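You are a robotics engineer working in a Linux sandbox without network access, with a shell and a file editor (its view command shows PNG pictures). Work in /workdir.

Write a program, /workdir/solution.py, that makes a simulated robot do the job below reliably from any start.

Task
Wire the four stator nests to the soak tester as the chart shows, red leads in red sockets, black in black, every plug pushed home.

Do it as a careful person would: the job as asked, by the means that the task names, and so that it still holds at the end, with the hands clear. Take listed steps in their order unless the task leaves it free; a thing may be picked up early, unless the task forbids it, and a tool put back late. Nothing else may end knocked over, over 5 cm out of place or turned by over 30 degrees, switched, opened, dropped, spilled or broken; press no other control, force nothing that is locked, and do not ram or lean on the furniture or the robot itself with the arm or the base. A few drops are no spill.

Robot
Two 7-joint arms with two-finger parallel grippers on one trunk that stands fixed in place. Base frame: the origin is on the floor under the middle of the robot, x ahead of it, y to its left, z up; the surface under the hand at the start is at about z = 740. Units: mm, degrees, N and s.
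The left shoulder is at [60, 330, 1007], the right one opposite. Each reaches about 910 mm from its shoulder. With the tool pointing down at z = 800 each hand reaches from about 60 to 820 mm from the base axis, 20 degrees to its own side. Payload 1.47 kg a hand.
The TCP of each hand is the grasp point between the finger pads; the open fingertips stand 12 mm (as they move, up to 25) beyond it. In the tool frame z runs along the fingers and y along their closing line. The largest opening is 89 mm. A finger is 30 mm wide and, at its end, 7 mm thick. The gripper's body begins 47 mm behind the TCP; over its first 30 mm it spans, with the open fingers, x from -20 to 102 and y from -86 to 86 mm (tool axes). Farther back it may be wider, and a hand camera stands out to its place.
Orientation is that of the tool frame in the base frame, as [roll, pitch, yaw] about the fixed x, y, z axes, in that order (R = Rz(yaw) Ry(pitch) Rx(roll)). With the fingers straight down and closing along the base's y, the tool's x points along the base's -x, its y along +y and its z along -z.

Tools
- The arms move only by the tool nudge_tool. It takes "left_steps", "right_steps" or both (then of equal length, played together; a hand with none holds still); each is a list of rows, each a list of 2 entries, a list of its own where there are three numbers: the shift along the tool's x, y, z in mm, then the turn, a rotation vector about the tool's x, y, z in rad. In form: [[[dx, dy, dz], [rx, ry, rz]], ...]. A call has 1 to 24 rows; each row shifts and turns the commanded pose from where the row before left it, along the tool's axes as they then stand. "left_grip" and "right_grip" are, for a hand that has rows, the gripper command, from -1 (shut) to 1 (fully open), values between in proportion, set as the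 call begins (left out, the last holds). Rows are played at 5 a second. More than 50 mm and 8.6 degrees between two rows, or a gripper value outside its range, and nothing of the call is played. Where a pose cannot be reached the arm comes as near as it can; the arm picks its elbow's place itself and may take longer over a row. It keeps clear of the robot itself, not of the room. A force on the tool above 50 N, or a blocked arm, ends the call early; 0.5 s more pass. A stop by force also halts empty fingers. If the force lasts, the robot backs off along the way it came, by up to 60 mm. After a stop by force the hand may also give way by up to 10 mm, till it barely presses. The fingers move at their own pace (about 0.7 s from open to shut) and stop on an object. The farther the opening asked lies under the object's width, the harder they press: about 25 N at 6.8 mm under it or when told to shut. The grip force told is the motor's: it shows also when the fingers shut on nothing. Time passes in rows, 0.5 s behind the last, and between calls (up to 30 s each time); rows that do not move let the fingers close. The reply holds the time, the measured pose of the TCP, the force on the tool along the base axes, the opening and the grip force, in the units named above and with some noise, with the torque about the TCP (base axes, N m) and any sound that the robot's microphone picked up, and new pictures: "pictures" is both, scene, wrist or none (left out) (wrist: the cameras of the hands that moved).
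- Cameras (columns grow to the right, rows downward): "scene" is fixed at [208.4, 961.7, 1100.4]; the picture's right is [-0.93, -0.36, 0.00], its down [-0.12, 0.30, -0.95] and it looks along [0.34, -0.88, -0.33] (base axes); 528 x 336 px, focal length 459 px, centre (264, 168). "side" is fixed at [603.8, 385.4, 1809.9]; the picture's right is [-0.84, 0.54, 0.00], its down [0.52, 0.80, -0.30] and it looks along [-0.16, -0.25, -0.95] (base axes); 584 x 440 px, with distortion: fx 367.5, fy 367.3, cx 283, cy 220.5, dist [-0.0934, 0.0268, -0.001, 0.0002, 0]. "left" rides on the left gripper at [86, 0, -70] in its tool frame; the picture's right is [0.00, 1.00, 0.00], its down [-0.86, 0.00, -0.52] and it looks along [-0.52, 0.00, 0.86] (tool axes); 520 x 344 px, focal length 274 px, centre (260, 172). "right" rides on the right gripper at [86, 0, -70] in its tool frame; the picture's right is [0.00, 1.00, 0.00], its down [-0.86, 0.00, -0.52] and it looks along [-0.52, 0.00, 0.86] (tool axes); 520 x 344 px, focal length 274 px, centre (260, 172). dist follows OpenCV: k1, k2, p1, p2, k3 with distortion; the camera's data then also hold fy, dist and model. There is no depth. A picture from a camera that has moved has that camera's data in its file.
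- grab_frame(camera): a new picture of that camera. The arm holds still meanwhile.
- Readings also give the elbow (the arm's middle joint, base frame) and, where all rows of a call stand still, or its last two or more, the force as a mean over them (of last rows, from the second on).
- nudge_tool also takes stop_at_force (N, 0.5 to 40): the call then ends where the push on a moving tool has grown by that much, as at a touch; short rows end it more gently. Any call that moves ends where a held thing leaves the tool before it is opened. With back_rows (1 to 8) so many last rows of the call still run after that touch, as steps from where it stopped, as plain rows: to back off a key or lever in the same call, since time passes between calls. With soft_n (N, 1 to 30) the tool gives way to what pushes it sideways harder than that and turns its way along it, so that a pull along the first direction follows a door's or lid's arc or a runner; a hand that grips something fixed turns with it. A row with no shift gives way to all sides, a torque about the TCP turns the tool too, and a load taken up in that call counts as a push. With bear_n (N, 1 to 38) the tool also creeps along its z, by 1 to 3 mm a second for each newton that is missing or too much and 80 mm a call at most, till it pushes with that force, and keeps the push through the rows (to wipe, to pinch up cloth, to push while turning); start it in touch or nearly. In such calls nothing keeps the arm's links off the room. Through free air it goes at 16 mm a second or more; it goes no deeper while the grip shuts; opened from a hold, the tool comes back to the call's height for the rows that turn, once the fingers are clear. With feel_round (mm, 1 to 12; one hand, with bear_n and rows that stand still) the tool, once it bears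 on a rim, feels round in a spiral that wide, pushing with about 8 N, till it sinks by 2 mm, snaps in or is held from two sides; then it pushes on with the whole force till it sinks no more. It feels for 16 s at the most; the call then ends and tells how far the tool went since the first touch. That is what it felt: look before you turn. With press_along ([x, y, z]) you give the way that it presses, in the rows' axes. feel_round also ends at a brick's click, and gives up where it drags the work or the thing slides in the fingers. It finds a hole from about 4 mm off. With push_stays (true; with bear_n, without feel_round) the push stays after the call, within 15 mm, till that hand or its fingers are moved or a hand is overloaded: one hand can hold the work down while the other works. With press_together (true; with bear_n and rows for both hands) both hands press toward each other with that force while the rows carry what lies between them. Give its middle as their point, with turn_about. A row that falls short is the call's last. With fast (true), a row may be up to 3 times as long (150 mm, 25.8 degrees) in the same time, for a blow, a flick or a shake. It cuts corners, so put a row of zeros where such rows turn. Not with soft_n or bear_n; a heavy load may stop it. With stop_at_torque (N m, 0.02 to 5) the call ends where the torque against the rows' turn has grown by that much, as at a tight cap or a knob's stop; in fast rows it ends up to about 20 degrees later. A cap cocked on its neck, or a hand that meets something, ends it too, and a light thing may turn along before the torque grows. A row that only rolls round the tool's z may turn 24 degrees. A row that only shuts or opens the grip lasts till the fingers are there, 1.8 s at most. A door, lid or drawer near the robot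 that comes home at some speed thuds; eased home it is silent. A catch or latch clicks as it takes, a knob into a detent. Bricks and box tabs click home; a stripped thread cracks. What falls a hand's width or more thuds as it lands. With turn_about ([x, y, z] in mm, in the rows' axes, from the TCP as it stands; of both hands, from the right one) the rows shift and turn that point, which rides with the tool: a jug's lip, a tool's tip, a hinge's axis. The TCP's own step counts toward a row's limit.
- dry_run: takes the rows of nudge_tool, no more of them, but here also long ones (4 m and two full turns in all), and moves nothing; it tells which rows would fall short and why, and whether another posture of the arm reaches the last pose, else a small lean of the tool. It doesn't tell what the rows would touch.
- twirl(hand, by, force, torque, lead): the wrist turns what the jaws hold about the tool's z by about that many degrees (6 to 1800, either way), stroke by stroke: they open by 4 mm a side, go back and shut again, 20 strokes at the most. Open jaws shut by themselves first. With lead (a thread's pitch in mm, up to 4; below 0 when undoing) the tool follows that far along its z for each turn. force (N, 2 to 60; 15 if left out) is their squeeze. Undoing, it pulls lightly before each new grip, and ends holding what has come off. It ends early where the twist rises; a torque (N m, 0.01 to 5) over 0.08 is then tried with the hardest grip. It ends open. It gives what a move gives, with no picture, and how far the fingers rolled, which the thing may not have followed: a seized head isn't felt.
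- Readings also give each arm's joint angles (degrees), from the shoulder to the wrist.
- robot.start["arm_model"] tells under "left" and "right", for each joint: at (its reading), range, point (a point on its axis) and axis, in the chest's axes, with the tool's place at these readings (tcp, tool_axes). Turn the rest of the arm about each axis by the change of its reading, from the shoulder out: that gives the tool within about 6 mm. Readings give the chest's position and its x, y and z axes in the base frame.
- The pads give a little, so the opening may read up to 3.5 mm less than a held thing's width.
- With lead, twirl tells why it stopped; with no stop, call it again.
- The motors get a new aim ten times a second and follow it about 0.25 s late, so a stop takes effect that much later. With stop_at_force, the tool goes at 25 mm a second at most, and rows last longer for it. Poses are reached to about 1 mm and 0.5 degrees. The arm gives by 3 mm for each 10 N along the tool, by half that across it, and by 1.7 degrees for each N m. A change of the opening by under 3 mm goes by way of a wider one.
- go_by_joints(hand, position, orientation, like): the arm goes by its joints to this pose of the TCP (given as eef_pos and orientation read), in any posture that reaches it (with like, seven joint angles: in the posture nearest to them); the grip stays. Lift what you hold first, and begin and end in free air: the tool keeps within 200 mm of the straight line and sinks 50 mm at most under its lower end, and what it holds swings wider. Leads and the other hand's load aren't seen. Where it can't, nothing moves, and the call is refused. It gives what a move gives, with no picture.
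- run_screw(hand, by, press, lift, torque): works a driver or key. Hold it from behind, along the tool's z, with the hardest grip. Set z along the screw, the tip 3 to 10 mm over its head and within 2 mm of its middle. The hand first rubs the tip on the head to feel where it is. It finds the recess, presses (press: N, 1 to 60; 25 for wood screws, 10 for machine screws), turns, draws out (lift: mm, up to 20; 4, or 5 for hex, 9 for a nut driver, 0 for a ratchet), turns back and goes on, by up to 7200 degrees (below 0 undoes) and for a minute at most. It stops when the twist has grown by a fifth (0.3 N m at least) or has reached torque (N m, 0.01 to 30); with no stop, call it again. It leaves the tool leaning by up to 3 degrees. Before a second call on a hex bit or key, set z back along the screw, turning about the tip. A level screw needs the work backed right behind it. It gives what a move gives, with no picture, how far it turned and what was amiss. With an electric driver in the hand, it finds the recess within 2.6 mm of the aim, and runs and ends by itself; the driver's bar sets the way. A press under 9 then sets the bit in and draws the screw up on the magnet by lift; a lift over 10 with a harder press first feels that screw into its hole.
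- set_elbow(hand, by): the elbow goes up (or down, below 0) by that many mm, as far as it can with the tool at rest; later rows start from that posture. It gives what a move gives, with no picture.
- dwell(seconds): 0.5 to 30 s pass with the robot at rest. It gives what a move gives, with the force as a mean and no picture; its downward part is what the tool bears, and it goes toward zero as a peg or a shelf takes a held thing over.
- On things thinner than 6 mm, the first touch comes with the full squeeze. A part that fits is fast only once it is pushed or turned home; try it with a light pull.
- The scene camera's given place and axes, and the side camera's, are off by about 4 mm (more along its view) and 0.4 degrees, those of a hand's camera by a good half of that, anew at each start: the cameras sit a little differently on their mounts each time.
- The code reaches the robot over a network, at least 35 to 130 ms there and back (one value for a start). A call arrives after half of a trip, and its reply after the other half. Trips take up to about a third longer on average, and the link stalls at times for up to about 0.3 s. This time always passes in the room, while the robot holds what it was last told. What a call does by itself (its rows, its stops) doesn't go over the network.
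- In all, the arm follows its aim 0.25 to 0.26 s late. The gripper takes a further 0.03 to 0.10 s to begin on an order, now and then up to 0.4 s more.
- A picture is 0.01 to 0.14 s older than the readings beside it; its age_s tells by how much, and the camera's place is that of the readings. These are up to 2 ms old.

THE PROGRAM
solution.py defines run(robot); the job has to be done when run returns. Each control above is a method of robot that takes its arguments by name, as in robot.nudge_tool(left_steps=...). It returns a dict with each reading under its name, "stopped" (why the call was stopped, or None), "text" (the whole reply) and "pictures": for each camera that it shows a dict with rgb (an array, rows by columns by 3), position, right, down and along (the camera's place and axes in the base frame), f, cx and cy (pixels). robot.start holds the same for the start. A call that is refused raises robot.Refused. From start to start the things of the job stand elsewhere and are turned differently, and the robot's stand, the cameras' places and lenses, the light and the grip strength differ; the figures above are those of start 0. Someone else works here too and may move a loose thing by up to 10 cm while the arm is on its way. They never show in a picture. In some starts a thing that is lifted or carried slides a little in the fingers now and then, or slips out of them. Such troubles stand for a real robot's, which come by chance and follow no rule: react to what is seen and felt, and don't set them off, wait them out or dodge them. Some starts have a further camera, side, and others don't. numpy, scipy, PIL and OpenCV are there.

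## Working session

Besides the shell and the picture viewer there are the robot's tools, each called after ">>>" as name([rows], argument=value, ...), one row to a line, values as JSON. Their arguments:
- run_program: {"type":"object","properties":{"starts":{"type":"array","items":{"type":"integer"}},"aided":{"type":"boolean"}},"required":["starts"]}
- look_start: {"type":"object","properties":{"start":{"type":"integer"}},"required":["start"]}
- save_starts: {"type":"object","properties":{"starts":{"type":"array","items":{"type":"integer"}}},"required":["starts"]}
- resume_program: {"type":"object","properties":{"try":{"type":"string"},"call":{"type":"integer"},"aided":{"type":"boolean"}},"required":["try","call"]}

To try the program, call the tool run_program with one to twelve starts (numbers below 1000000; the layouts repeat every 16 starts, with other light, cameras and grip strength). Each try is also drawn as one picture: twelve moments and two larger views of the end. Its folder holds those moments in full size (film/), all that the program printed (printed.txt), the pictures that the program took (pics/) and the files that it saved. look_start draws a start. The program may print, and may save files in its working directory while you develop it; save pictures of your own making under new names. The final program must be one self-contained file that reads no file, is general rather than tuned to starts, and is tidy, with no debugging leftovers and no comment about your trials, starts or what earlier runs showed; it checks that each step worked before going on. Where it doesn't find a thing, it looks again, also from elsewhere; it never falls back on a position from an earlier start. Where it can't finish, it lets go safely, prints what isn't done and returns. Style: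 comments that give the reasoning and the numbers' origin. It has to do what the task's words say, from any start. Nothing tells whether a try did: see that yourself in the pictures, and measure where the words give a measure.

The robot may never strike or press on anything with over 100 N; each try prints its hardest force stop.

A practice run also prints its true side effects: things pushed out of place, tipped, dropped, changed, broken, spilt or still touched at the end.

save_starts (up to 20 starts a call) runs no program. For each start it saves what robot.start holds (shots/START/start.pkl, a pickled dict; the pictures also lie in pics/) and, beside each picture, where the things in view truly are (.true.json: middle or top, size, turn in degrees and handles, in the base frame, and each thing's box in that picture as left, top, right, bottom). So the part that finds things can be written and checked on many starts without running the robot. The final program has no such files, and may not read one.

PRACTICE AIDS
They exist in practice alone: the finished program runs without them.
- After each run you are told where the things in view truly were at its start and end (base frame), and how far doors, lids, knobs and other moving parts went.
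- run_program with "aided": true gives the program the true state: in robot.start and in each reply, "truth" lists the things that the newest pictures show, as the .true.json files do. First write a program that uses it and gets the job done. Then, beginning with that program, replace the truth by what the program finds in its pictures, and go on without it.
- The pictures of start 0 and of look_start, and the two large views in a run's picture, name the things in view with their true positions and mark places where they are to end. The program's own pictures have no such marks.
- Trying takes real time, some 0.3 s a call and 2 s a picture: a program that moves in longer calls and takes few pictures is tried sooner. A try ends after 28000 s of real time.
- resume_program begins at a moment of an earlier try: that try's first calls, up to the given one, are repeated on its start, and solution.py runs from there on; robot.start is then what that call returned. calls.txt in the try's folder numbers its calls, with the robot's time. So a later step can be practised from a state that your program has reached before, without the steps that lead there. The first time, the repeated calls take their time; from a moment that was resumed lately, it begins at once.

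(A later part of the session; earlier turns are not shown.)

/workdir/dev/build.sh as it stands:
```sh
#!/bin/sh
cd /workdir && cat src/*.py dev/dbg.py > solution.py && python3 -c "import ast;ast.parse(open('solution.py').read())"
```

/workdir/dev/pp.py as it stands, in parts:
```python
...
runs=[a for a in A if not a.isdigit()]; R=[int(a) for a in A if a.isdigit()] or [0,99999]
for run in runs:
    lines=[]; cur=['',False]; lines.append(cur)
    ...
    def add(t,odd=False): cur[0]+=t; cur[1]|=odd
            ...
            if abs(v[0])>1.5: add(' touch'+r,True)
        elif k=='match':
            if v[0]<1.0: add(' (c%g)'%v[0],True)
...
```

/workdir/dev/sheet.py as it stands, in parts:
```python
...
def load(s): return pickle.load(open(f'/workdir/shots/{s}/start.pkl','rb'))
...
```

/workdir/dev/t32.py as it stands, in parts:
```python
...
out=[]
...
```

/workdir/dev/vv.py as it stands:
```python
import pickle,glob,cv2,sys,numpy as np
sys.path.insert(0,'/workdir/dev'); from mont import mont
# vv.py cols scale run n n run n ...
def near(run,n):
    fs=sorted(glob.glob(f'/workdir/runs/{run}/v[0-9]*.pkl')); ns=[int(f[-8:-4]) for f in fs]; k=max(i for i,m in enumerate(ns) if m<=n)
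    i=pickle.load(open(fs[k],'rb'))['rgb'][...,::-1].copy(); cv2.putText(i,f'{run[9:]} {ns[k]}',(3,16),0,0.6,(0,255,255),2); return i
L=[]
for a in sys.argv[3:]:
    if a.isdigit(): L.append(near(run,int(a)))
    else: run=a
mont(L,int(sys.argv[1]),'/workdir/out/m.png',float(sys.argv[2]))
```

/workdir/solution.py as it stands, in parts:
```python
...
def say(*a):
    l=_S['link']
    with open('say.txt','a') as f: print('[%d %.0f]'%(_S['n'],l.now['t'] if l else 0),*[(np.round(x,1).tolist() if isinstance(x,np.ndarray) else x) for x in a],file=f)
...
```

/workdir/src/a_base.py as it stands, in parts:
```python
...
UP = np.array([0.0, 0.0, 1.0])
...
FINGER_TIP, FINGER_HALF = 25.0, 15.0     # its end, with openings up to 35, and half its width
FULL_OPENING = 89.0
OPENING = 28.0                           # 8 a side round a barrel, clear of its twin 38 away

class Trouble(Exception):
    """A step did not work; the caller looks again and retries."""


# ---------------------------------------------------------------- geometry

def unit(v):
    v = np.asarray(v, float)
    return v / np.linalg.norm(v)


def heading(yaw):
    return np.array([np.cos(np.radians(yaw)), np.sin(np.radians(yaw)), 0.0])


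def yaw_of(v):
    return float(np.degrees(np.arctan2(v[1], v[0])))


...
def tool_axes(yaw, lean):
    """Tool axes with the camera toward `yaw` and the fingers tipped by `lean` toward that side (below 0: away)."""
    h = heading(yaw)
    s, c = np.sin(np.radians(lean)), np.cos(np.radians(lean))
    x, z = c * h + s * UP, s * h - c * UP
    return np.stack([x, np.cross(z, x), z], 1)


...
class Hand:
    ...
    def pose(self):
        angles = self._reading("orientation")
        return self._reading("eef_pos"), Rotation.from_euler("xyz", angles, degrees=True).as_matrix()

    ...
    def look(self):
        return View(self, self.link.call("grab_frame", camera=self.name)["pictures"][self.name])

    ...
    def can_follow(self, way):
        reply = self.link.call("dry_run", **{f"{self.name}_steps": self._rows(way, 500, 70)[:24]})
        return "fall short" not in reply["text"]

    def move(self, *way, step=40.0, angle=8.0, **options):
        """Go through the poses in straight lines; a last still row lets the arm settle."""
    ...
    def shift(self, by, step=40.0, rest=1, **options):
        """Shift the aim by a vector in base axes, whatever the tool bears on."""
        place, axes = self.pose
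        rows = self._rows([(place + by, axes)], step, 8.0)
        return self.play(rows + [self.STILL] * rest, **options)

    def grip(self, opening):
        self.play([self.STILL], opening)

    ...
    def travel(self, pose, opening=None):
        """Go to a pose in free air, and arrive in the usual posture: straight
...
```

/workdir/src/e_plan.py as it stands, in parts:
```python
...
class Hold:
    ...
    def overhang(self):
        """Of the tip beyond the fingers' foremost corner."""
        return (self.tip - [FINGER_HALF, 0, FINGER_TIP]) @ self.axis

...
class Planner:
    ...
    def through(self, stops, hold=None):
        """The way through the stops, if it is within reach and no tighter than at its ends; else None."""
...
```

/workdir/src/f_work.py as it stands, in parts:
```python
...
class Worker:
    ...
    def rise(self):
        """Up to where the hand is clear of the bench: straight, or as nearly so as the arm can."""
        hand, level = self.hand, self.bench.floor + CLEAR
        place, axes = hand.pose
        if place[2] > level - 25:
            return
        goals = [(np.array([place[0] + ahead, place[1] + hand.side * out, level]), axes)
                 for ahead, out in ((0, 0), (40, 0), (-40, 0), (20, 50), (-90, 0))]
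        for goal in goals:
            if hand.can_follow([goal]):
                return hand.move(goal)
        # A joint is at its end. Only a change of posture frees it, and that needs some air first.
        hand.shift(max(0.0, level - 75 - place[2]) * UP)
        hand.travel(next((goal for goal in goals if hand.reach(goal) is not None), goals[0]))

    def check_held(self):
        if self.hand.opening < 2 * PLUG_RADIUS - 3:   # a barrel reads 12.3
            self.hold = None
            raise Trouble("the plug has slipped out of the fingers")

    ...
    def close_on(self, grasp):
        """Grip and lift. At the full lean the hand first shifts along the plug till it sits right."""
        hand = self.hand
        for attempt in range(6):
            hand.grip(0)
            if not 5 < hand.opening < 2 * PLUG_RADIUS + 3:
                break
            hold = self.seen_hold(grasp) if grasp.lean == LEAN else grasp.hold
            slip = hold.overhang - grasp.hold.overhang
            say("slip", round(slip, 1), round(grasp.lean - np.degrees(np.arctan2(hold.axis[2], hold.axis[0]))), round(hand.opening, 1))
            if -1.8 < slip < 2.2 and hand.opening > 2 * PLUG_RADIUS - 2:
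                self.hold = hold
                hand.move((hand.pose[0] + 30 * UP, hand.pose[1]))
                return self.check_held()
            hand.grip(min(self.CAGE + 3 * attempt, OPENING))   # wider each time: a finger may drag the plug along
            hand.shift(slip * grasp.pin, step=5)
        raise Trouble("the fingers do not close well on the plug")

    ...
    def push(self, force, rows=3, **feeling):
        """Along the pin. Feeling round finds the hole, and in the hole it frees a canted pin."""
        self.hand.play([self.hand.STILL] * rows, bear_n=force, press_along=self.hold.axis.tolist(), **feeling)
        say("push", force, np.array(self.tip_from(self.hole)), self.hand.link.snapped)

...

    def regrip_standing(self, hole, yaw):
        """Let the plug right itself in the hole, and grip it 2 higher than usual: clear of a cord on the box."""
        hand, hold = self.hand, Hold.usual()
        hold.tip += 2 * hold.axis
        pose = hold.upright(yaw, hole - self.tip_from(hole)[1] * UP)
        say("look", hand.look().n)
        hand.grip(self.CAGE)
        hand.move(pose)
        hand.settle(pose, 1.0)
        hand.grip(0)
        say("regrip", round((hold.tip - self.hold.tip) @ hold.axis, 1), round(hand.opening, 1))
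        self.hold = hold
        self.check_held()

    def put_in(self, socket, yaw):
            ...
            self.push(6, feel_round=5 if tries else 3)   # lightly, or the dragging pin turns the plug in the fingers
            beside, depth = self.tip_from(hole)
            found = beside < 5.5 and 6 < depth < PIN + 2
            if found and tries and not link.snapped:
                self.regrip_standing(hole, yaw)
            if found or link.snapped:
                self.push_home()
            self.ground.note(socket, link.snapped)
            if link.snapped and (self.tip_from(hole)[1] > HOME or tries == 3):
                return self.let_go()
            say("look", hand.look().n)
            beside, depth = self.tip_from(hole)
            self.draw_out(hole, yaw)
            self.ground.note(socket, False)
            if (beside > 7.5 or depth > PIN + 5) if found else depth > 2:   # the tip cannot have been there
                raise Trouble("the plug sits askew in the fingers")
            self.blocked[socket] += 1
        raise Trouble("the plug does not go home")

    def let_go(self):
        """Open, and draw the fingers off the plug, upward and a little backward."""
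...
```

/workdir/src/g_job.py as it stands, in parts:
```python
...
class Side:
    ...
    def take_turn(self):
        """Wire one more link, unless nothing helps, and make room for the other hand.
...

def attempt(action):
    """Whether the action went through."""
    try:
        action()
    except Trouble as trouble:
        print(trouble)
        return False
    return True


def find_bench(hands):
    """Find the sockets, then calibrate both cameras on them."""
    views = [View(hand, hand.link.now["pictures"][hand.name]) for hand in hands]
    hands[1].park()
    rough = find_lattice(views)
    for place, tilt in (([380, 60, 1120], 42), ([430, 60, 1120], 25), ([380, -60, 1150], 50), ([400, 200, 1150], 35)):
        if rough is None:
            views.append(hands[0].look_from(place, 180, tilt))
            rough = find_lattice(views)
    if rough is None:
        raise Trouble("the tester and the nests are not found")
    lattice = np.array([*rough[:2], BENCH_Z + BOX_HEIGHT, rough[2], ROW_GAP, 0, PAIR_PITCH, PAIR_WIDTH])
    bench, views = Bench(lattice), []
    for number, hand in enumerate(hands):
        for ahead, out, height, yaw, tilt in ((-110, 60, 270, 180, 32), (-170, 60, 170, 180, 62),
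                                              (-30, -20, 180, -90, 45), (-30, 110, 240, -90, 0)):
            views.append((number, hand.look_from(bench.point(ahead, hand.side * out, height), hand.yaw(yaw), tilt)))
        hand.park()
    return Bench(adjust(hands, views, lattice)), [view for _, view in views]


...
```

```bash
cd /workdir; awk '$1>=266 && $1<=296' runs/028_start121/log.txt | cut -c1-230; python3 dev/pp.py 028_start121 210 330; grep -E '^\[(27|28|29)[0-9] ' runs/028_start121/say.txt
```

```text
266 440.7 nudge l n=1 [397.2, 458.3, 765.7] [-180.0, -60.1, 113.0] F[0.4, 0.0, -0.1] w17.2 J[61, 45, -53, 133, -19, 53, 136] 
267 441.7 nudge l n=2 [398.4, 456.3, 765.6] [-180.0, -60.0, 113.0] F[-0.5, -0.5, -0.5] w17.2 J[61, 45, -53, 133, -19, 53, 136] 
268 442.7 nudge l n=1 [398.4, 456.4, 765.6] [-180.0, -60.0, 113.0] F[-0.2, -1.1, 0.3] w12.0 J[61, 45, -53, 133, -19, 53, 136] 
270 443.9 nudge l n=2 [397.8, 456.0, 796.1] [-180.0, -60.1, 113.0] F[0.3, -1.0, -0.1] w12.0 J[64, 41, -57, 134, -21, 57, 134] 
271 dry ok
272 449.6 nudge l n=24 [424.8, 298.8, 955.1] [-179.3, -1.1, 5.3] F[-0.3, 0.4, -0.3] w12.4 J[89, -61, -62, 134, -52, 87, 55] 
273 455.1 nudge l n=24 [433.8, 199.9, 1013.3] [-179.2, 28.0, -156.4] F[-0.4, 0.6, 0.2] w12.4 J[118, -74, -51, 137, -78, 108, -78] 
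274 458.4 nudge l n=14 [547.5, -4.8, 866.0] [-179.7, 30.1, -169.9] F[-0.7, 0.1, -0.6] w12.4 J[157, -74, -88, 112, -104, 90, -81] 
276 459.7 nudge l n=3 [548.5, -4.7, 819.0] [179.8, 30.2, -170.1] F[0.8, -0.3, -0.3] w12.4 J[158, -76, -94, 112, -108, 87, -78] 
277 477.3 nudge l n=3 [549.6, -5.1, 805.5] [178.8, 30.9, -170.8] F[-2.0, 0.2, 6.2] w12.1 J[159, -74, -97, 112, -108, 84, -77] 
278 486.3 nudge l n=3 [547.9, -5.0, 800.6] [179.4, 32.9, -169.9] F[-0.1, 1.2, 0.6] w12.1 J[160, -72, -99, 113, -109, 83, -74] heard: snap | stopped in row 3 (left hand): it sank and bears again, or is held from two sides; the comm
279 488.1 nudge l n=6 [547.8, -5.5, 800.2] [179.5, 33.7, -169.6] F[-5.3, 6.4, 18.4] w12.1 J[160, -72, -99, 113, -110, 84, -73] 
280 489.5 nudge l n=1 [547.7, -5.5, 800.2] [179.5, 33.7, -169.5] F[-0.1, 0.2, 0.6] w27.9 J[160, -72, -99, 113, -110, 83, -73] 
281 dry ok
282 490.9 nudge l n=4 [536.1, -7.8, 871.0] [179.4, 32.8, -169.9] F[0.5, 0.6, -0.1] w27.9 J[158, -68, -91, 114, -102, 88, -77] 
283 dry ok
284 492.4 nudge l n=4 [532.5, -4.4, 949.2] [177.1, 30.7, -171.2] F[-7.6, 2.7, -23.4] w27.0 J[158, -63, -83, 108, -92, 94, -84] 
285 493.7 go_by l n=0 [532.5, 22.8, 961.8] [177.6, 28.4, -170.7] F[-0.5, -0.4, -0.7] w27.9 J[152, -62, -80, 110, -89, 93, -86] stopped (left hand): the force on the tool passed its limit at 50 N (the readings are from after the st
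286 496.7 nudge l n=12 [379.7, 399.7, 1061.0] [-180.0, 0.1, -135.0] F[0.6, -0.3, -0.2] w27.9 J[92, -82, -44, 122, -54, 122, -87] 
287 dry ok
288 499.1 nudge r n=9 [511.4, -267.0, 955.2] [-179.9, -30.9, 89.9] F[-0.7, -0.3, -0.7] w27.8 J[37, 0, -43, 122, 34, 66, -112] 
290 dry ok
291 500.9 nudge r n=5 [511.5, -426.6, 955.7] [180.0, -31.0, 90.0] F[0.1, 0.6, 0.2] w27.8 J[21, 13, -50, 110, 37, 82, -132] 
293 dry ok
294 509.8 nudge r n=5 [511.4, -301.4, 966.5] [-179.9, -60.1, 99.0] F[-0.4, 0.4, 0.8] w27.8 J[15, 22, -41, 108, 58, 103, -141] 
295 511.6 nudge r n=6 [512.1, -301.8, 798.6] [-179.9, -60.2, 98.9] F[-0.3, 0.0, -0.2] w27.8 J[11, 42, -36, 108, 66, 96, -158] 
[271 444] CARRY black C psi -170.0 4
[277 477] push 6 [1.7, 11.7] False
[278 486] push 18 [1.7, 15.9] True
[279 488] push 18 [2.2, 16.0] True
[292 501] TAKE [502.0, -239.0] 99 60.0 0 cl 0.0
[296 512] close [-0.6, 0.4, 0.0] 0 0.92
[299 516] touch -0.0Traceback (most recent call last):
  File "/workdir/dev/pp.py", line 36, in <module>
    else: sys._k+=1; add(' %g'%v[2]+'?'*('False' in r),'False' in r or (sys._k%2==0 and not 14.3<v[2]<17.5))
          ^^^^^^
AttributeError: module 'sys' has no attribute '_k'
```

View /workdir/runs/028_start121/film.png

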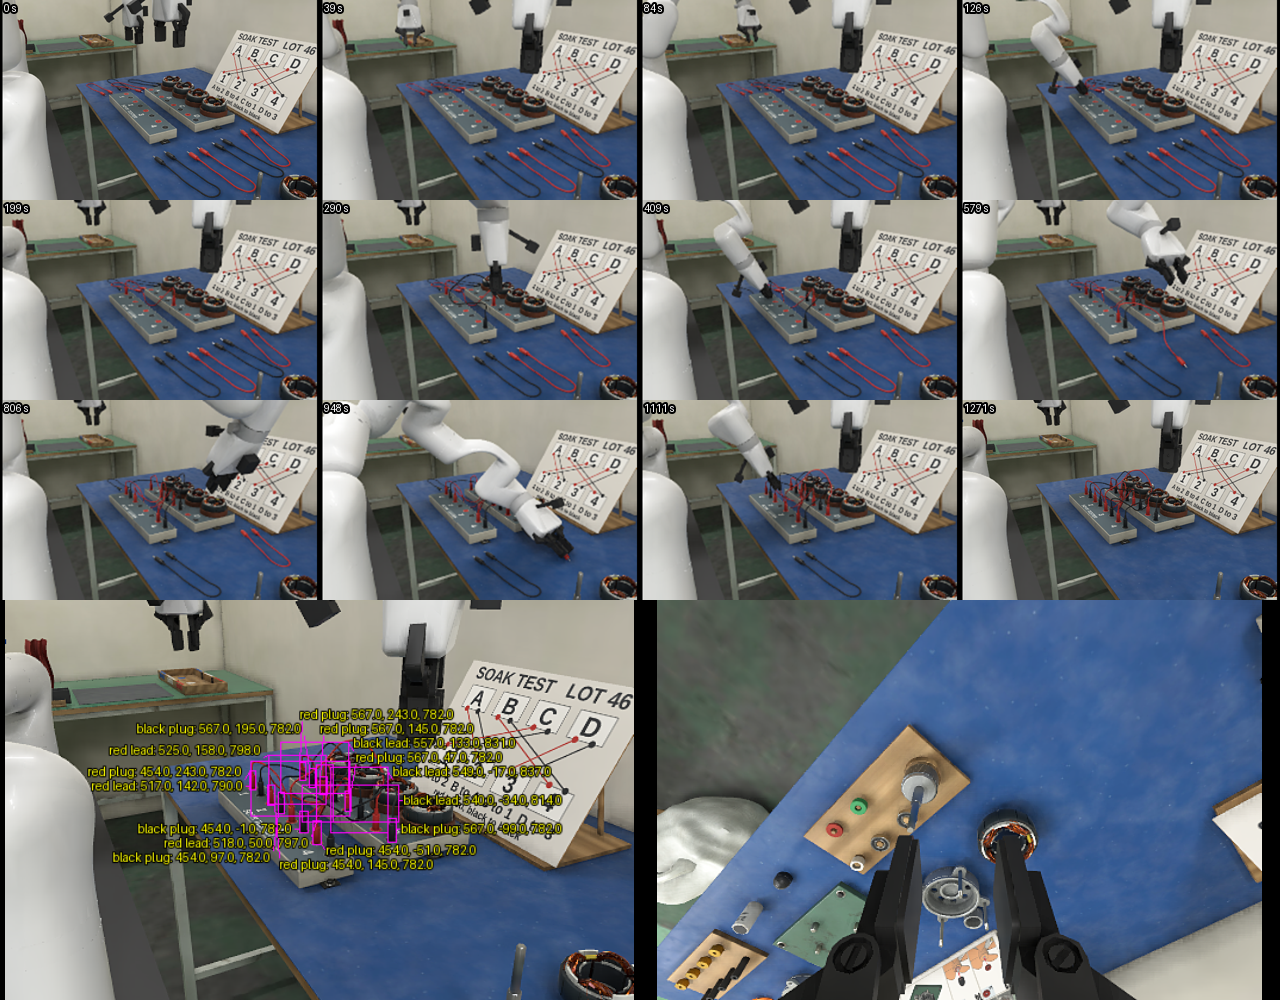

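```bash
cd /workdir; sed -i "s/^for run in runs:/sys._k=0\nfor run in runs:/" dev/pp.py; cat > dev/t37.py <<'EOF'
import re,glob,sys,numpy as np
for d in sorted(sum([glob.glob('runs/%s_*'%r) for r in sys.argv[1:]],[])):
    for l in open(d+'/log.txt'):
        m=re.match(r'(\d+) ([\d.]+) \S+ (\w) n=\d+ (\[.*?\]) (\[.*?\]) F(\[.*?\]) w(\S+) J(\[.*?\])(.*)',l)
        if m:
            p,F=eval(m[4]),eval(m[6])
            if p[2]>835 and np.linalg.norm(F)>3.0: print(d[5:],m[1],m[3],p,F,m[7],m[9][:60])
EOF
python3 dev/t37.py 024 027 028; python3 dev/pp.py 028_start122 | cut -c1-250;  python3 dev/pp.py 028_start141 520 760| cut -c1-250
```

```text
028_start121 284 l [532.5, -4.4, 949.2] [-7.6, 2.7, -23.4] 27.0  
== 028_start122
79 TAKE [585,366] -68 s-0.5 SP [647,489] 60 286 0.3 > red 1 -170 f100[0.6,12.4] 16.3 16.4
113 FETCH [658,508] 57 20 0 to [641,482] 75.0 d308/22 s0 s9.1 s1.4 > red C -170 f147[2.3,12.6] 15.9 15.8
162 TAKE [604,-204] 108 s0.4 SP [602,-368] -70 286 0.1 > black 4 170 f185[0.6,9.1] 14.5 14.6
198 TAKE [624,-365] -67 d292/22 s-2.2 s0.4 > black B 170 f220[0.5,11.2] 15.9 16.2
235 TAKE [751,321] -91 60 15 cl 0.01 s-1.7 SP [618,479] 90 286 -0.3 > black A -180 f255[1.6,11.2] 15.8 15.9
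268 TAKE [642,471] 91 d278/26 s-1.7 > black 2 150 f288[2.3,11.1] 15 15
303 TAKE [731,-217] 90 s-0.4 SP [618,-337] -90 286 -0.4 > red D -180 f327[1.1,10.5] 14.9 14.7
340 TAKE [640,-314] -96 60 15 cl 0.01 d264/32 s3 s3.7 s1.7 > red 3 -150 f370[1.2,11.8] 16.3 16.4
385 TAKE [433,358] -114 s-1 SP [618,497] 90 256 0.2 > red A 160 f410[1.6,13] 16.7 16.7
423 TAKE [602,469] 124 d229/32 s0.2
434 TROUBLE there is no way to socket red 2
452 FETCH [601,470] 124 20 0 to [601,462] 90.0 d229/32 s0 s4.7 s4.5 s3.7 s3.2 s4 s1.5 > red 2 160 f503[0.4,12.9] 16.1 16.3
518 FETCH [509,-236] 82 20 0 to [541,-180] 75.0 s0 s-0.9 SP [504,-337] -90 286 -0.3 > red 4 170 f550[2.6,10.9] 15.7 15.7
563 TAKE [534,-310] -118 d261/40 s9(tilt -4) s-0.5 > red B 160 f589[0.3,6] 12.2 12.5
593 !! heard: pop wipe 2 1.4 to 8 -0.1 f601[2.1,7.8] regrip 1.3 12.2 13.8 13.7
618 votes (0,0) True [0,1]
626 TAKE [530,343] -90 s-0.6 SP [504,479] 90 286 -0.3 > black 1 -180 f648[1,11.5] 15.7 15.7
661 TAKE [523,439] 113 cl 0.01 d247/44 s-1.7 > black C -180 f680[1.8,10.2] 14.7 14.8
693 votes (0,7) True [0,1]
701 TAKE [419,-216] 82 s-1.8 SP [618,-385] -90 286 -0.4 > black D -160 f721[2.2,7.4] 14 14.3
734 TAKE [709,-360] -79 d277/94 s-1.2 > black 3 -160 f754[1.5,11.3] 15.1 15.1
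767 votes (0,0) True [0,1]
== 028_start141
 16 16.1
532 TAKE [683,460] 101 60 -15 d267/25 s0.4 > black 2 170 f551[1.4,12.1] 15.9 16.4
564 votes (0,7) True [0,1]
572 TAKE [595,-217] 50 close [-2.3,-2.4,0] 0 0.53
581 TROUBLE the fingers do not close well on the plug
598 ASIDE [547,-292] -124 at [585,-234] -127 0 [62,-42] cord 3.2
620 FETCH [659,-263] 55 20 0 cl 0.01 to [611,-220] 90.0 close [-0,-0.6,0] -1 0.51
630 TROUBLE the fingers do not close well on the plug
647 ASIDE [614,-338] -125 at [646,-286] -118 0 [75,-7] cord 2.6
668 TAKE [732,-281] 68 close [-1,-1,0] -2 0.5
677 TROUBLE the fingers do not close well on the plug
694 ASIDE [698,-351] -121 at [737,-234] -100 0 [37,-65] cord 2.3
717 FETCH [685,-364] -178 0 0 to [631,-240] 120.0 s0 s1.3 SP [667,-337] -90 286 -0.4 > red D -170 f746[2.1,11.3] 15.6 15.9
759 FETCH [709,-257] -94 20 0 to [731,-320] -75.0 d211/90
```

```bash
cd /workdir; ls runs/028_start141/v05[6-9]*.pkl runs/028_start141/v06*.pkl | sed 's/.*v0//;s/.pkl//' | tr '\n' ' '; python3 dev/vv.py 3 1 028_start141 569 577 626 665 673 720
```

```text
561 564 569 572 576 589 592 595 598 617 620 624 638 641 644 647 665 668 672 685 688 691 694 
```

View /workdir/out/m.png

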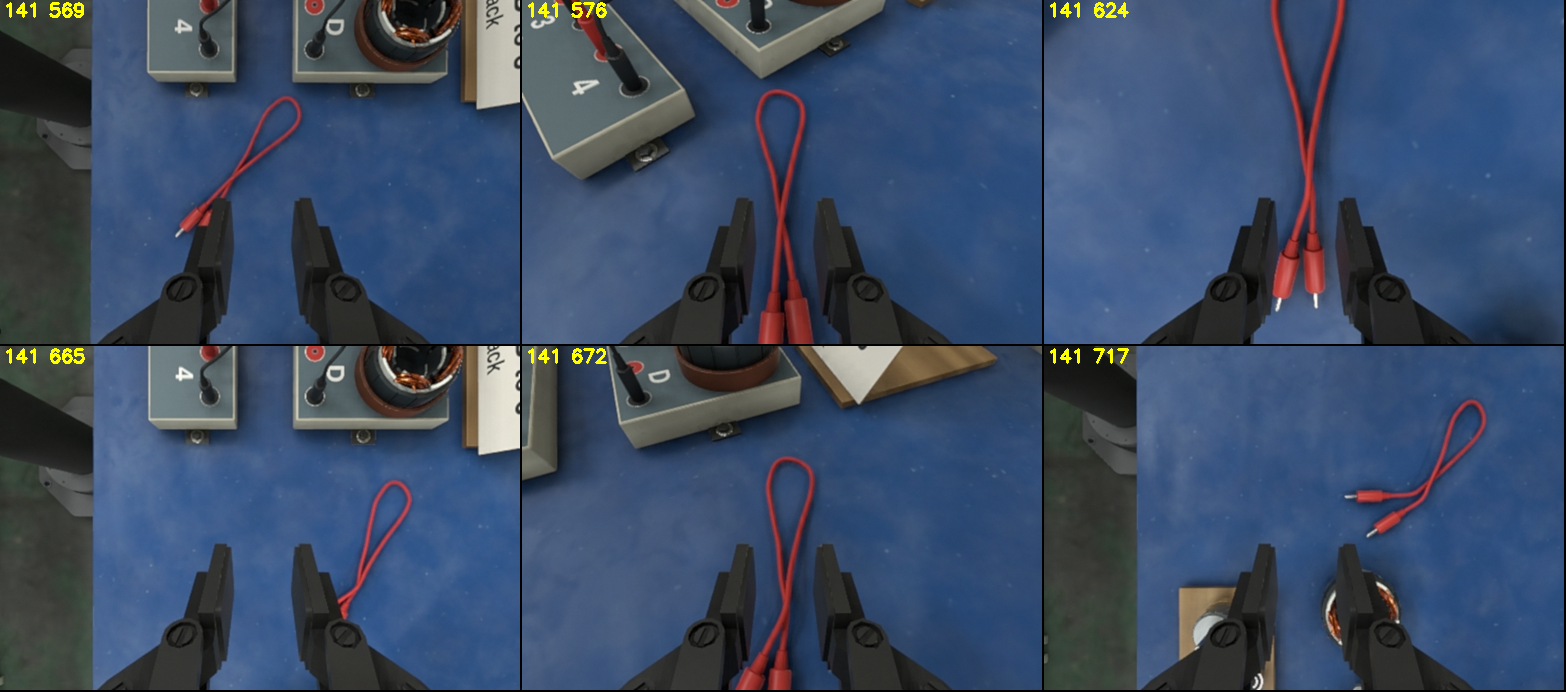

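```bash
cd /workdir; python3 dev/t32.py 024 027 028 >/dev/null; cat > dev/t38.py <<'EOF'
import pickle,glob,numpy as np
from scipy.spatial.transform import Rotation as R
rows=pickle.load(open('/tmp/rows.pkl','rb')); out=[]; fl={}
for r in rows:
    P=r['P']
    if not P or not P[-1]['snap']: continue
    run=r['run'][:3]+'_start'+r['run'][4:]
    if run not in fl: fl[run]=pickle.load(open(sorted(glob.glob(f'runs/{run}/s0*.pkl'))[0],'rb'))['bench']['floor']+30
    n=P[-1]['now']; A=R.from_euler('xyz',n['o'],degrees=True).as_matrix()
    c=min((n['p']+A@[15,y,25])[2] for y in(-10,10))
    out.append((c,r['run'],r['s'],P[-1]['n'],r['slip'],P[0]['d'],P[-1]['d'],n['F'][2],n['h'],c-fl[run]))
out.sort()
print({k[9:]:round(float(v),1) for k,v in fl.items()})
print(len(out),np.percentile([o[0] for o in out],[0,2,10,25,50,75,90,100]).round(1))
for i,o in enumerate(out):
    if i<22 or (o[1],o[2]) in (('027/119','black B'),('028/122','red A')): print(i,'%.1f'%o[0],*o[1:9],'%.1f'%o[9])
X=np.array([(o[4],o[0]) for o in out])
for lo in (-2,-1,0,1): q=X[(X[:,0]>=lo)&(X[:,0]<lo+1+(lo==1))]; print(lo,len(q),np.percentile(q[:,1],[5,50,95]).round(1))
EOF
python3 dev/t38.py
```

```text
{'100': 770.0, '101': 770.1, '102': 770.2, '104': 770.0, '105': 770.1, '107': 769.9, '108': 769.9, '109': 769.9, '110': 769.8, '97': 769.8, '112': 770.1, '114': 770.1, '115': 770.1, '119': 770.1, '120': 769.9, '125': 769.5, '121': 770.1, '122': 770.3, '123': 770.1, '127': 770.2, '128': 770.0, '141': 770.1}
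366 [769.4 769.6 769.9 770.1 770.3 771.3 772.1 775.3]
0 769.4 028/122 red A 412 -1.0 13.0 16.7 17.0 l -0.9
1 769.5 027/115 red B 406 -1.0 10.8 16.0 17.5 r -0.6
2 769.5 024/105 black D 713 -1.5 10.7 15.7 17.7 r -0.6
3 769.5 024/107 red C 173 -1.5 11.7 15.5 17.0 l -0.4
4 769.6 024/105 red D 551 0.25 13.6 17.9 18.4 r -0.5
5 769.6 027/114 red C 138 -1.25 11.8 16.1 17.3 l -0.4
6 769.6 028/122 black A 257 -1.7 11.2 15.9 16.4 l -0.6
7 769.6 024/107 black B 477 -1.75 10.6 15.1 17.1 r -0.3
8 769.7 027/119 black D 693 -1.75 11.8 15.7 17.9 r -0.5
9 769.7 024/104 black B 230 -1.0 10.6 16.0 18.3 r -0.3
10 769.7 024/110 red 1 102 -1.0 11.2 15.7 18.3 l -0.1
11 769.7 027/112 red 2 1027 -0.75 10.8 16.2 16.3 l -0.4
12 769.7 024/104 red D 1157 0.75 11.7 16.4 17.7 r -0.3
13 769.8 024/102 black C 276 -1.5 12.2 15.7 18.3 l -0.4
14 769.8 024/101 black A 385 -1.75 12.0 15.6 17.9 l -0.3
15 769.8 027/119 black B 279 -1.5 11.2 15.6 17.1 r -0.3
16 769.8 027/125 black A 619 -0.5 10.3 15.2 16.8 l 0.4
17 769.9 027/115 black 4 190 -0.75 11.6 15.5 17.7 r -0.2
18 769.9 027/119 black 1 317 -0.5 11.0 16.5 17.8 l -0.2
19 769.9 027/119 black 4 168 -1.75 10.8 15.3 18.0 r -0.2
20 769.9 024/104 red A 706 -1.5 11.9 15.7 17.9 l -0.1
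21 769.9 024/105 red 3 601 -0.25 11.2 16.2 16.5 r -0.2
-2 76 [769.6 770.  771. ]
-1 128 [769.9 770.2 771.6]
0 95 [770.  770.8 772.4]
1 63 [770.2 771.9 772.9]
```

```bash
cd /workdir; python3 - <<'EOF'
p='src/f_work.py'; s=open(p).read()
s=s.replace('''            if hand.can_follow([goal]):
                return hand.move(goal)
''','''            if hand.can_follow([goal]):
                return self.lift_free(goal[0])
''')
s=s.replace('''    def check_held(self):''','''    def lift_free(self, top):
        """Rise gently: a cord may lie over the fingers. Slackened, it drops off when they lean another way."""
        hand = self.hand
        for lean in (20, -40, 0):
            if attempt(lambda: hand.move((top, hand.pose[1]), stop_at_force=8)):
                return
            place, axes = hand.pose
            way = self.plan.through([hand.pose, (place - 30 * UP, tool_axes(yaw_of(axes[:, 1]) + 90, lean))])
            if way and hand.can_follow(way):
                hand.move(*way, opening=self.CAGE)
        hand.move((top, hand.pose[1]), stop_at_force=30)

    def check_held(self):''')
s=s.replace('''        for attempt in range(6):
            hand.grip(0)''','''        for tries in range(6):
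            hand.grip(0)''').replace("self.CAGE + 3 * attempt","self.CAGE + 3 * tries")
s=s.replace('''    def regrip_standing(self''','''    def push_again(self, hole):
        """Fingers that have slid down the barrel bear on the box, not on the plug: grip higher and push once more."""
        hand, (place, axes) = self.hand, self.hand.pose
        if (place + axes @ CORNER - hole)[2] < 0.8:   # the readings' error is about that
            hand.grip(self.CAGE)
            hand.shift(4 * UP)
            hand.grip(0)
            self.push(18, rows=6)
            say("again", round((place + axes @ CORNER - hole)[2], 1), round((hand.pose[0] + hand.pose[1] @ CORNER - hole)[2], 1), round(hand.opening, 1))

    def regrip_standing(self''')
s=s.replace('''or tries == 3):
                return self.let_go()''','''or tries == 3):
                self.push_again(hole)
                return self.let_go()''')
open(p,'w').write(s)
p='src/e_plan.py'; s=open(p).read()
s=s.replace('''        """Of the tip beyond the fingers' foremost corner."""
        return (self.tip - [FINGER_HALF, 0, FINGER_TIP]) @ self.axis''','''        """Of the tip beyond the fingers."""
        return (self.tip - CORNER) @ self.axis''')
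open(p,'w').write(s)
p='src/a_base.py'; s=open(p).read()
s=s.replace('''FULL_OPENING = 89.0
''','''CORNER = [FINGER_HALF, 0.0, FINGER_TIP]  # the part of the fingers that is foremost on a held plug
FULL_OPENING = 89.0
''')
s=s.replace('''    """A step did not work; the caller looks again and retries."""

''','''    """A step did not work; the caller looks again and retries."""


def attempt(action):
    """Whether the action went through."""
    try:
        action()
    except Trouble as trouble:
        print(trouble)
        return False
    return True

''')
open(p,'w').write(s)
p='src/g_job.py'; s=open(p).read()
a=s.index('def attempt(action)'); b=s.index('def find_bench'); s=s[:a]+s[b:]
open(p,'w').write(s)
p='dev/pp.py'; s=open(p).read()
s=s.replace("        elif k=='match':","        elif k=='again': add(' again'+r,v[1]<0.8 or abs(v[2]-12.3)>0.8)\n        elif k=='match':")
open(p,'w').write(s)
EOF
grep -n 'rise()' src/*.py; sh dev/build.sh; cat >> solution.py <<'EOF'

def _t(S):
    hand,w,b=S.hand,S.worker,S.bench
    S.links=[((0,0),(1,4))]
    S.take_turn()
    # scoop the cord with the leaning fingers, then rise
    for ahead,z in ((30,792),(0,800)):
        mid=0.5*(b.sockets[0,0]+b.sockets[1,4]); ax=tool_axes(-150,-55); h=heading(-150)
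        hand.travel((np.append(mid[:2]+90*h[:2],965),ax),OPENING)
        hand.move((np.append(mid[:2]+90*h[:2],z+20),ax),stop_at_force=10)
        say('look',hand.look().n)
        attempt(lambda:hand.move((np.append(mid[:2]+30*h[:2],z),ax),(np.append(mid[:2]-ahead*h[:2],z+10),ax),(np.append(mid[:2]-ahead*h[:2],850),tool_axes(-150,-75)),stop_at_force=10))
        say('look',hand.look().n)
        attempt(w.rise)
        say('look',hand.look().n)
RESUME=('020_start47',73,_t)
EOF
ls runs/020_start47/s0073.pkl
```

```text
src/f_work.py:296:                self.rise()
src/g_job.py:51:        self.worker.rise()
runs/020_start47/s0073.pkl
```

>>> resume_program(try="020_start47", call=73, aided=true)

```text
start 47: the program ran to its end; ended at 505 s after 255 calls; force stops 0; side effects: none; picture: runs/029_start47/film.png
truly, at the start (base frame, mm): red lead middle [381.0, 480.0, 743.0]; red plug middle [400.0, 372.0, 746.0], turned -163.0 degrees; red plug middle [436.0, 385.0, 746.0], turned -163.0 degrees; black lead middle [432.0, -350.0, 743.0]; black plug middle [428.0, -240.0, 746.0], turned -14.0 degrees; black plug middle [465.0, -245.0, 746.0], turned -180.0 degrees; red lead middle [526.0, -316.0, 743.0]; red plug middle [504.0, -209.0, 746.0], turned -172.0 degrees; red plug middle [542.0, -208.0, 746.0], turned -144.0 degrees; black lead middle [499.0, 425.0, 743.0]; black plug middle [517.0, 317.0, 746.0], turned -168.0 degrees; black plug middle [553.0, 330.0, 746.0], turned 29.0 degrees; red lead middle [581.0, 516.0, 744.0]; red plug middle [559.0, 414.0, 746.0], turned -173.0 degrees; red plug middle [602.0, 403.0, 746.0], turned -178.0 degrees; black lead middle [659.0, -319.0, 743.0]
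truly, at the end (base frame, mm): red lead middle [523.0, 297.0, 769.0]; red plug middle [496.0, 436.0, 746.0], turned -172.0 degrees; red plug middle [498.0, 261.0, 779.0], turned 164.0 degrees; black lead middle [432.0, -350.0, 743.0]; black plug middle [428.0, -240.0, 746.0], turned -14.0 degrees; black plug middle [465.0, -245.0, 746.0], turned -180.0 degrees; red lead middle [526.0, -316.0, 743.0]; red plug middle [504.0, -209.0, 746.0], turned -172.0 degrees; red plug middle [542.0, -208.0, 746.0], turned -144.0 degrees; black lead middle [501.0, 426.0, 743.0]; black plug middle [517.0, 317.0, 746.0], turned 169.0 degrees; black plug middle [566.0, 335.0, 746.0], turned 141.0 degrees; red lead middle [576.0, 150.0, 798.0]; red plug middle [617.0, 46.0, 782.0], turned 161.0 degrees; red plug middle [504.0, 243.0, 782.0], turned -139.0 degrees; black lead middle [659.0, -319.0, 743.0]
left hand: the plug sits askew in the fingers
left hand: the plug sits askew in the fingers
the left hand was stopped: stopped in row 2 (left hand): the force on the tool changed by as much as was asked; the commanded pose now lies on the row's line, as far along as the tool got
the left hand was stopped: stopped in row 3 (left hand): the force on the tool changed by as much as was asked; the commanded pose now lies on the row's line, as far along as the tool got
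TRUTH  -- -- -- -- r0 -- -- -- | r0 -- -- -- -- -- -- -- |
real 853 s, cpu 11
```

```bash
cd /workdir && ls runs | tail -20 && cat dev/build.sh dev/final.sh && wc -l src/*.py && python3 dev/pp.py 029_start47 | head -150
```

```text
024_start107
024_start108
024_start109
024_start110
024_start97
025_start47
026_start109
027_start112
027_start114
027_start115
027_start119
027_start120
027_start125
028_start121
028_start122
028_start123
028_start127
028_start128
028_start141
029_start47
#!/bin/sh
cd /workdir && cat src/*.py dev/dbg.py > solution.py && python3 -c "import ast;ast.parse(open('solution.py').read())"
#!/bin/sh
# the sources without their logging lines
cd /workdir && cat src/*.py | grep -v -E '^\s*(say\(|self\.hole = hole$)' > ${1:-solution.py} && python3 -c "import ast;ast.parse(open('${1:-solution.py}').read())"
  396 src/a_base.py
  128 src/b_bench.py
   28 src/c_chart.py
  250 src/d_scene.py
  167 src/e_plan.py
  314 src/f_work.py
  437 src/g_job.py
 1720 total
== 029_start47
79 TAKE [435,387] -70 s-1 SP [454,523] 100 286 0.9 > red 1 -160 f104[1,9.4] 16.9? 16.9? Z red1 2 wipe 2 -6.5
113 TROUBLE the plug sits askew in the fingers AWAY [442,339,788] -90
133 TAKE [422,286] -118 s-4.8(tilt 9) s5.2 s-1.5 SP [416,482] 110 256 0.4 > red 1 170 wipe 2 -0.8 to 8 0.5 f167[1.9,8.4] 13.6 13.6
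171 !! heard: pop wipe -2 -0.2 to 19 1.3 f184[5.6,10.6]
187 TROUBLE the plug sits askew in the fingers
199 votes (0,0) False [1,0]
211 TAKE [602,405] -89 s-0.7 SP [504,528] 90 286 1.2 > red 1 -130 wipe -2 2.7 to 20 0.7 f241[1.4,14] 17.6 18.1
254 TAKE [510,517] 111 d275/13 s-2.9 s-1.6 > red C -160 f278[3.5,10.4] 12.1? 15.1 15.1 15.3 again 0.5 0.3 12.4
```

```bash
cd /workdir && diff -ru old/src_v8 src; tail -60 solution.py
```

```text
diff -ru old/src_v8/a_base.py src/a_base.py
--- old/src_v8/a_base.py	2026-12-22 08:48:50.723659746 +0000
+++ src/a_base.py	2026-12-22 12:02:30.800538358 +0000
@@ -32,6 +32,7 @@
 MOUNT = np.array([86.0, 0.0, -70.0])     # nominal place of the camera
 CAMERA_PITCH = 31.1                      # between its view and the tool's z
 FINGER_TIP, FINGER_HALF = 25.0, 15.0     # its end, with openings up to 35, and half its width
+CORNER = [FINGER_HALF, 0.0, FINGER_TIP]  # the part of the fingers that is foremost on a held plug
 FULL_OPENING = 89.0
 OPENING = 28.0                           # 8 a side round a barrel, clear of its twin 38 away
 
@@ -40,6 +41,16 @@
     """A step did not work; the caller looks again and retries."""
 
 
+def attempt(action):
+    """Whether the action went through."""
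+    try:
+        action()
+    except Trouble as trouble:
+        print(trouble)
+        return False
+    return True
+
+
 # ---------------------------------------------------------------- geometry
 
 def unit(v):
diff -ru old/src_v8/e_plan.py src/e_plan.py
--- old/src_v8/e_plan.py	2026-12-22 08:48:50.723728973 +0000
+++ src/e_plan.py	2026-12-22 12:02:30.800327518 +0000
@@ -39,8 +39,8 @@
 
     @property
     def overhang(self):
-        """Of the tip beyond the fingers' foremost corner."""
-        return (self.tip - [FINGER_HALF, 0, FINGER_TIP]) @ self.axis
+        """Of the tip beyond the fingers."""
+        return (self.tip - CORNER) @ self.axis
 
     def points(self):
         return self.tip - np.arange(0, PIN + BARREL + RELIEF, 8)[:, None] * self.axis
diff -ru old/src_v8/f_work.py src/f_work.py
--- old/src_v8/f_work.py	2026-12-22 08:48:50.723764840 +0000
+++ src/f_work.py	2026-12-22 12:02:30.800084348 +0000
@@ -64,11 +64,23 @@
                  for ahead, out in ((0, 0), (40, 0), (-40, 0), (20, 50), (-90, 0))]
         for goal in goals:
             if hand.can_follow([goal]):
-                return hand.move(goal)
+                return self.lift_free(goal[0])
         # A joint is at its end. Only a change of posture frees it, and that needs some air first.
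         hand.shift(max(0.0, level - 75 - place[2]) * UP)
         hand.travel(next((goal for goal in goals if hand.reach(goal) is not None), goals[0]))
 
+    def lift_free(self, top):
+        """Rise gently: a cord may lie over the fingers. Slackened, it drops off when they lean another way."""
+        hand = self.hand
+        for lean in (20, -40, 0):
+            if attempt(lambda: hand.move((top, hand.pose[1]), stop_at_force=8)):
+                return
+            place, axes = hand.pose
+            way = self.plan.through([hand.pose, (place - 30 * UP, tool_axes(yaw_of(axes[:, 1]) + 90, lean))])
+            if way and hand.can_follow(way):
+                hand.move(*way, opening=self.CAGE)
+        hand.move((top, hand.pose[1]), stop_at_force=30)
+
     def check_held(self):
         if self.hand.opening < 2 * PLUG_RADIUS - 3:   # a barrel reads 12.3
             self.hold = None
@@ -110,7 +122,7 @@
     def close_on(self, grasp):
         """Grip and lift. At the full lean the hand first shifts along the plug till it sits right."""
         hand = self.hand
-        for attempt in range(6):
+        for tries in range(6):
             hand.grip(0)
             if not 5 < hand.opening < 2 * PLUG_RADIUS + 3:
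                 break
@@ -121,7 +133,7 @@
                 self.hold = hold
                 hand.move((hand.pose[0] + 30 * UP, hand.pose[1]))
                 return self.check_held()
-            hand.grip(min(self.CAGE + 3 * attempt, OPENING))   # wider each time: a finger may drag the plug along
+            hand.grip(min(self.CAGE + 3 * tries, OPENING))   # wider each time: a finger may drag the plug along
             hand.shift(slip * grasp.pin, step=5)
         raise Trouble("the fingers do not close well on the plug")
 
@@ -205,6 +217,16 @@
             if self.hand.link.snapped:
                 return self.push(18, rows=6)
 
+    def push_again(self, hole):
+        """Fingers that have slid down the barrel bear on the box, not on the plug: grip higher and push once more."""
+        hand, (place, axes) = self.hand, self.hand.pose
+        if (place + axes @ CORNER - hole)[2] < 0.8:   # the readings' error is about that
+            hand.grip(self.CAGE)
+            hand.shift(4 * UP)
+            hand.grip(0)
+            self.push(18, rows=6)
+            say("again", round((place + axes @ CORNER - hole)[2], 1), round((hand.pose[0] + hand.pose[1] @ CORNER - hole)[2], 1), round(hand.opening, 1))
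+
     def regrip_standing(self, hole, yaw):
         """Let the plug right itself in the hole, and grip it 2 higher than usual: clear of a cord on the box."""
         hand, hold = self.hand, Hold.usual()
@@ -243,6 +265,7 @@
                 self.push_home()
             self.ground.note(socket, link.snapped)
             if link.snapped and (self.tip_from(hole)[1] > HOME or tries == 3):
+                self.push_again(hole)
                 return self.let_go()
             say("look", hand.look().n)
             beside, depth = self.tip_from(hole)
diff -ru old/src_v8/g_job.py src/g_job.py
--- old/src_v8/g_job.py	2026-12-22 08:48:50.723516487 +0000
+++ src/g_job.py	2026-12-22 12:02:30.800674308 +0000
@@ -377,16 +377,6 @@
         attempt(self.hand.park)
 
 
-def attempt(action):
-    """Whether the action went through."""
-    try:
-        action()
-    except Trouble as trouble:
-        print(trouble)
-        return False
-    return True
-
-
 def find_bench(hands):
     """Find the sockets, then calibrate both cameras on them."""
     views = [View(hand, hand.link.now["pictures"][hand.name]) for hand in hands]
_hi=Hand.__init__
def _h(self,link,name):
    _hi(self,link,name); _S.setdefault('hands',{}).setdefault(name,self)
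Hand.__init__=_h
_step=Side.step
def _s(self,*a):
    g=self.ground; b=g.bench; _S['bench']=b
    pl=lambda L:[(p.colour,p.middle,p.yaw) for p in L]
    st=dict(bench=b.__dict__,things=g.things.astype(np.int16),table=g.table,standing=set(g.standing),links=list(self.links),begun=self.begun,laid=self.laid,popped=self.hand.link.popped,hand=self.hand.name,err=self.hand.camera_error.copy(),errs={k:h.camera_error.copy() for k,h in _S['hands'].items()},resting=pl(self.resting),grasps=[(pl([q.plug])[0],q.lean,q.skew) for q in self.tried_grasps],stances=self.tried_stances,landings=self.tried_landings,now={k:v for k,v in self.hand.link.now.items() if k not in('pictures','truth')})
    _pk.dump(st,open('s%04d.pkl'%_S['n'],'wb'))
    return _step(self,*a)
Side.step=_s
def _load(robot,run_,n):
    st=_pk.load(open('/workdir/runs/%s/s%04d.pkl'%(run_,n),'rb')); _S['n']=n
    link=Link(robot); link.now={**st['now'],**link.now}; _S['link']=link
    hs={k:Hand(link,k) for k in('left','right')}
    for k in hs: hs[k].camera_error[:]=st['errs'][k]
    b=Bench.__new__(Bench); b.__dict__.update(st['bench']); g=Ground(b); g.things=st['things'].astype(float); g.table=st['table']; g.standing=st['standing']; g._update()
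    s=Side(hs[st['hand']],g,st['links']); s.begun=st['begun']; s.laid=st['laid']; s.tried_stances=st['stances']; s.tried_landings=st['landings']; s.resting=[Plug(*p) for p in st['resting']]; s.tried_grasps=[Grasp(Plug(*p),a,b) for p,a,b in st['grasps']]
    _S['bench']=b
    return s
_run=run
def run(robot):
    try:
        if RESUME: RESUME[2](_load(robot,*RESUME[:2]))
        else: _run(robot)
    finally:
        try:
            h=_S['hands']['left']; b=_S['bench']; h.park(); _S['hands']['right'].park()
            T=[]; ims=[]
            for y in (150,-20):
                v=h.look_from(b.point(-120,y,330),180,12); ims.append(v.rgb[::-1,::-1,::-1].astype(np.uint8)); T+=h.link.now.get('truth') or []
            cv2.imwrite('end.png',np.hstack(ims))
            if T:
                P=[t for t in T if t['name'].endswith(' plug')]; out=''
                for r in (1,0):
                    for c in range(8):
                        q=[t for t in P if np.hypot(*(np.array(t['centre'][:2])-b.sockets[r,c][:2]))<5]
                        out+=' '+(q[0]['name'][0]+'%d'%(q[0]['centre'][2]-782) if q else '--')
                    out+=' |'
                print('TRUTH',out)
            h.park()
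        except Exception as e: print('end',e)
        print('real %.0f s, cpu %.0f'%(_tm.time()-_S['t0'],_tm.process_time()-_S['cpu']))

def _t(S):
    hand,w,b=S.hand,S.worker,S.bench
    S.links=[((0,0),(1,4))]
    S.take_turn()
    # scoop the cord with the leaning fingers, then rise
    for ahead,z in ((30,792),(0,800)):
        mid=0.5*(b.sockets[0,0]+b.sockets[1,4]); ax=tool_axes(-150,-55); h=heading(-150)
        hand.travel((np.append(mid[:2]+90*h[:2],965),ax),OPENING)
        hand.move((np.append(mid[:2]+90*h[:2],z+20),ax),stop_at_force=10)
        say('look',hand.look().n)
        attempt(lambda:hand.move((np.append(mid[:2]+30*h[:2],z),ax),(np.append(mid[:2]-ahead*h[:2],z+10),ax),(np.append(mid[:2]-ahead*h[:2],850),tool_axes(-150,-75)),stop_at_force=10))
        say('look',hand.look().n)
        attempt(w.rise)
        say('look',hand.look().n)
RESUME=('020_start47',73,_t)
```

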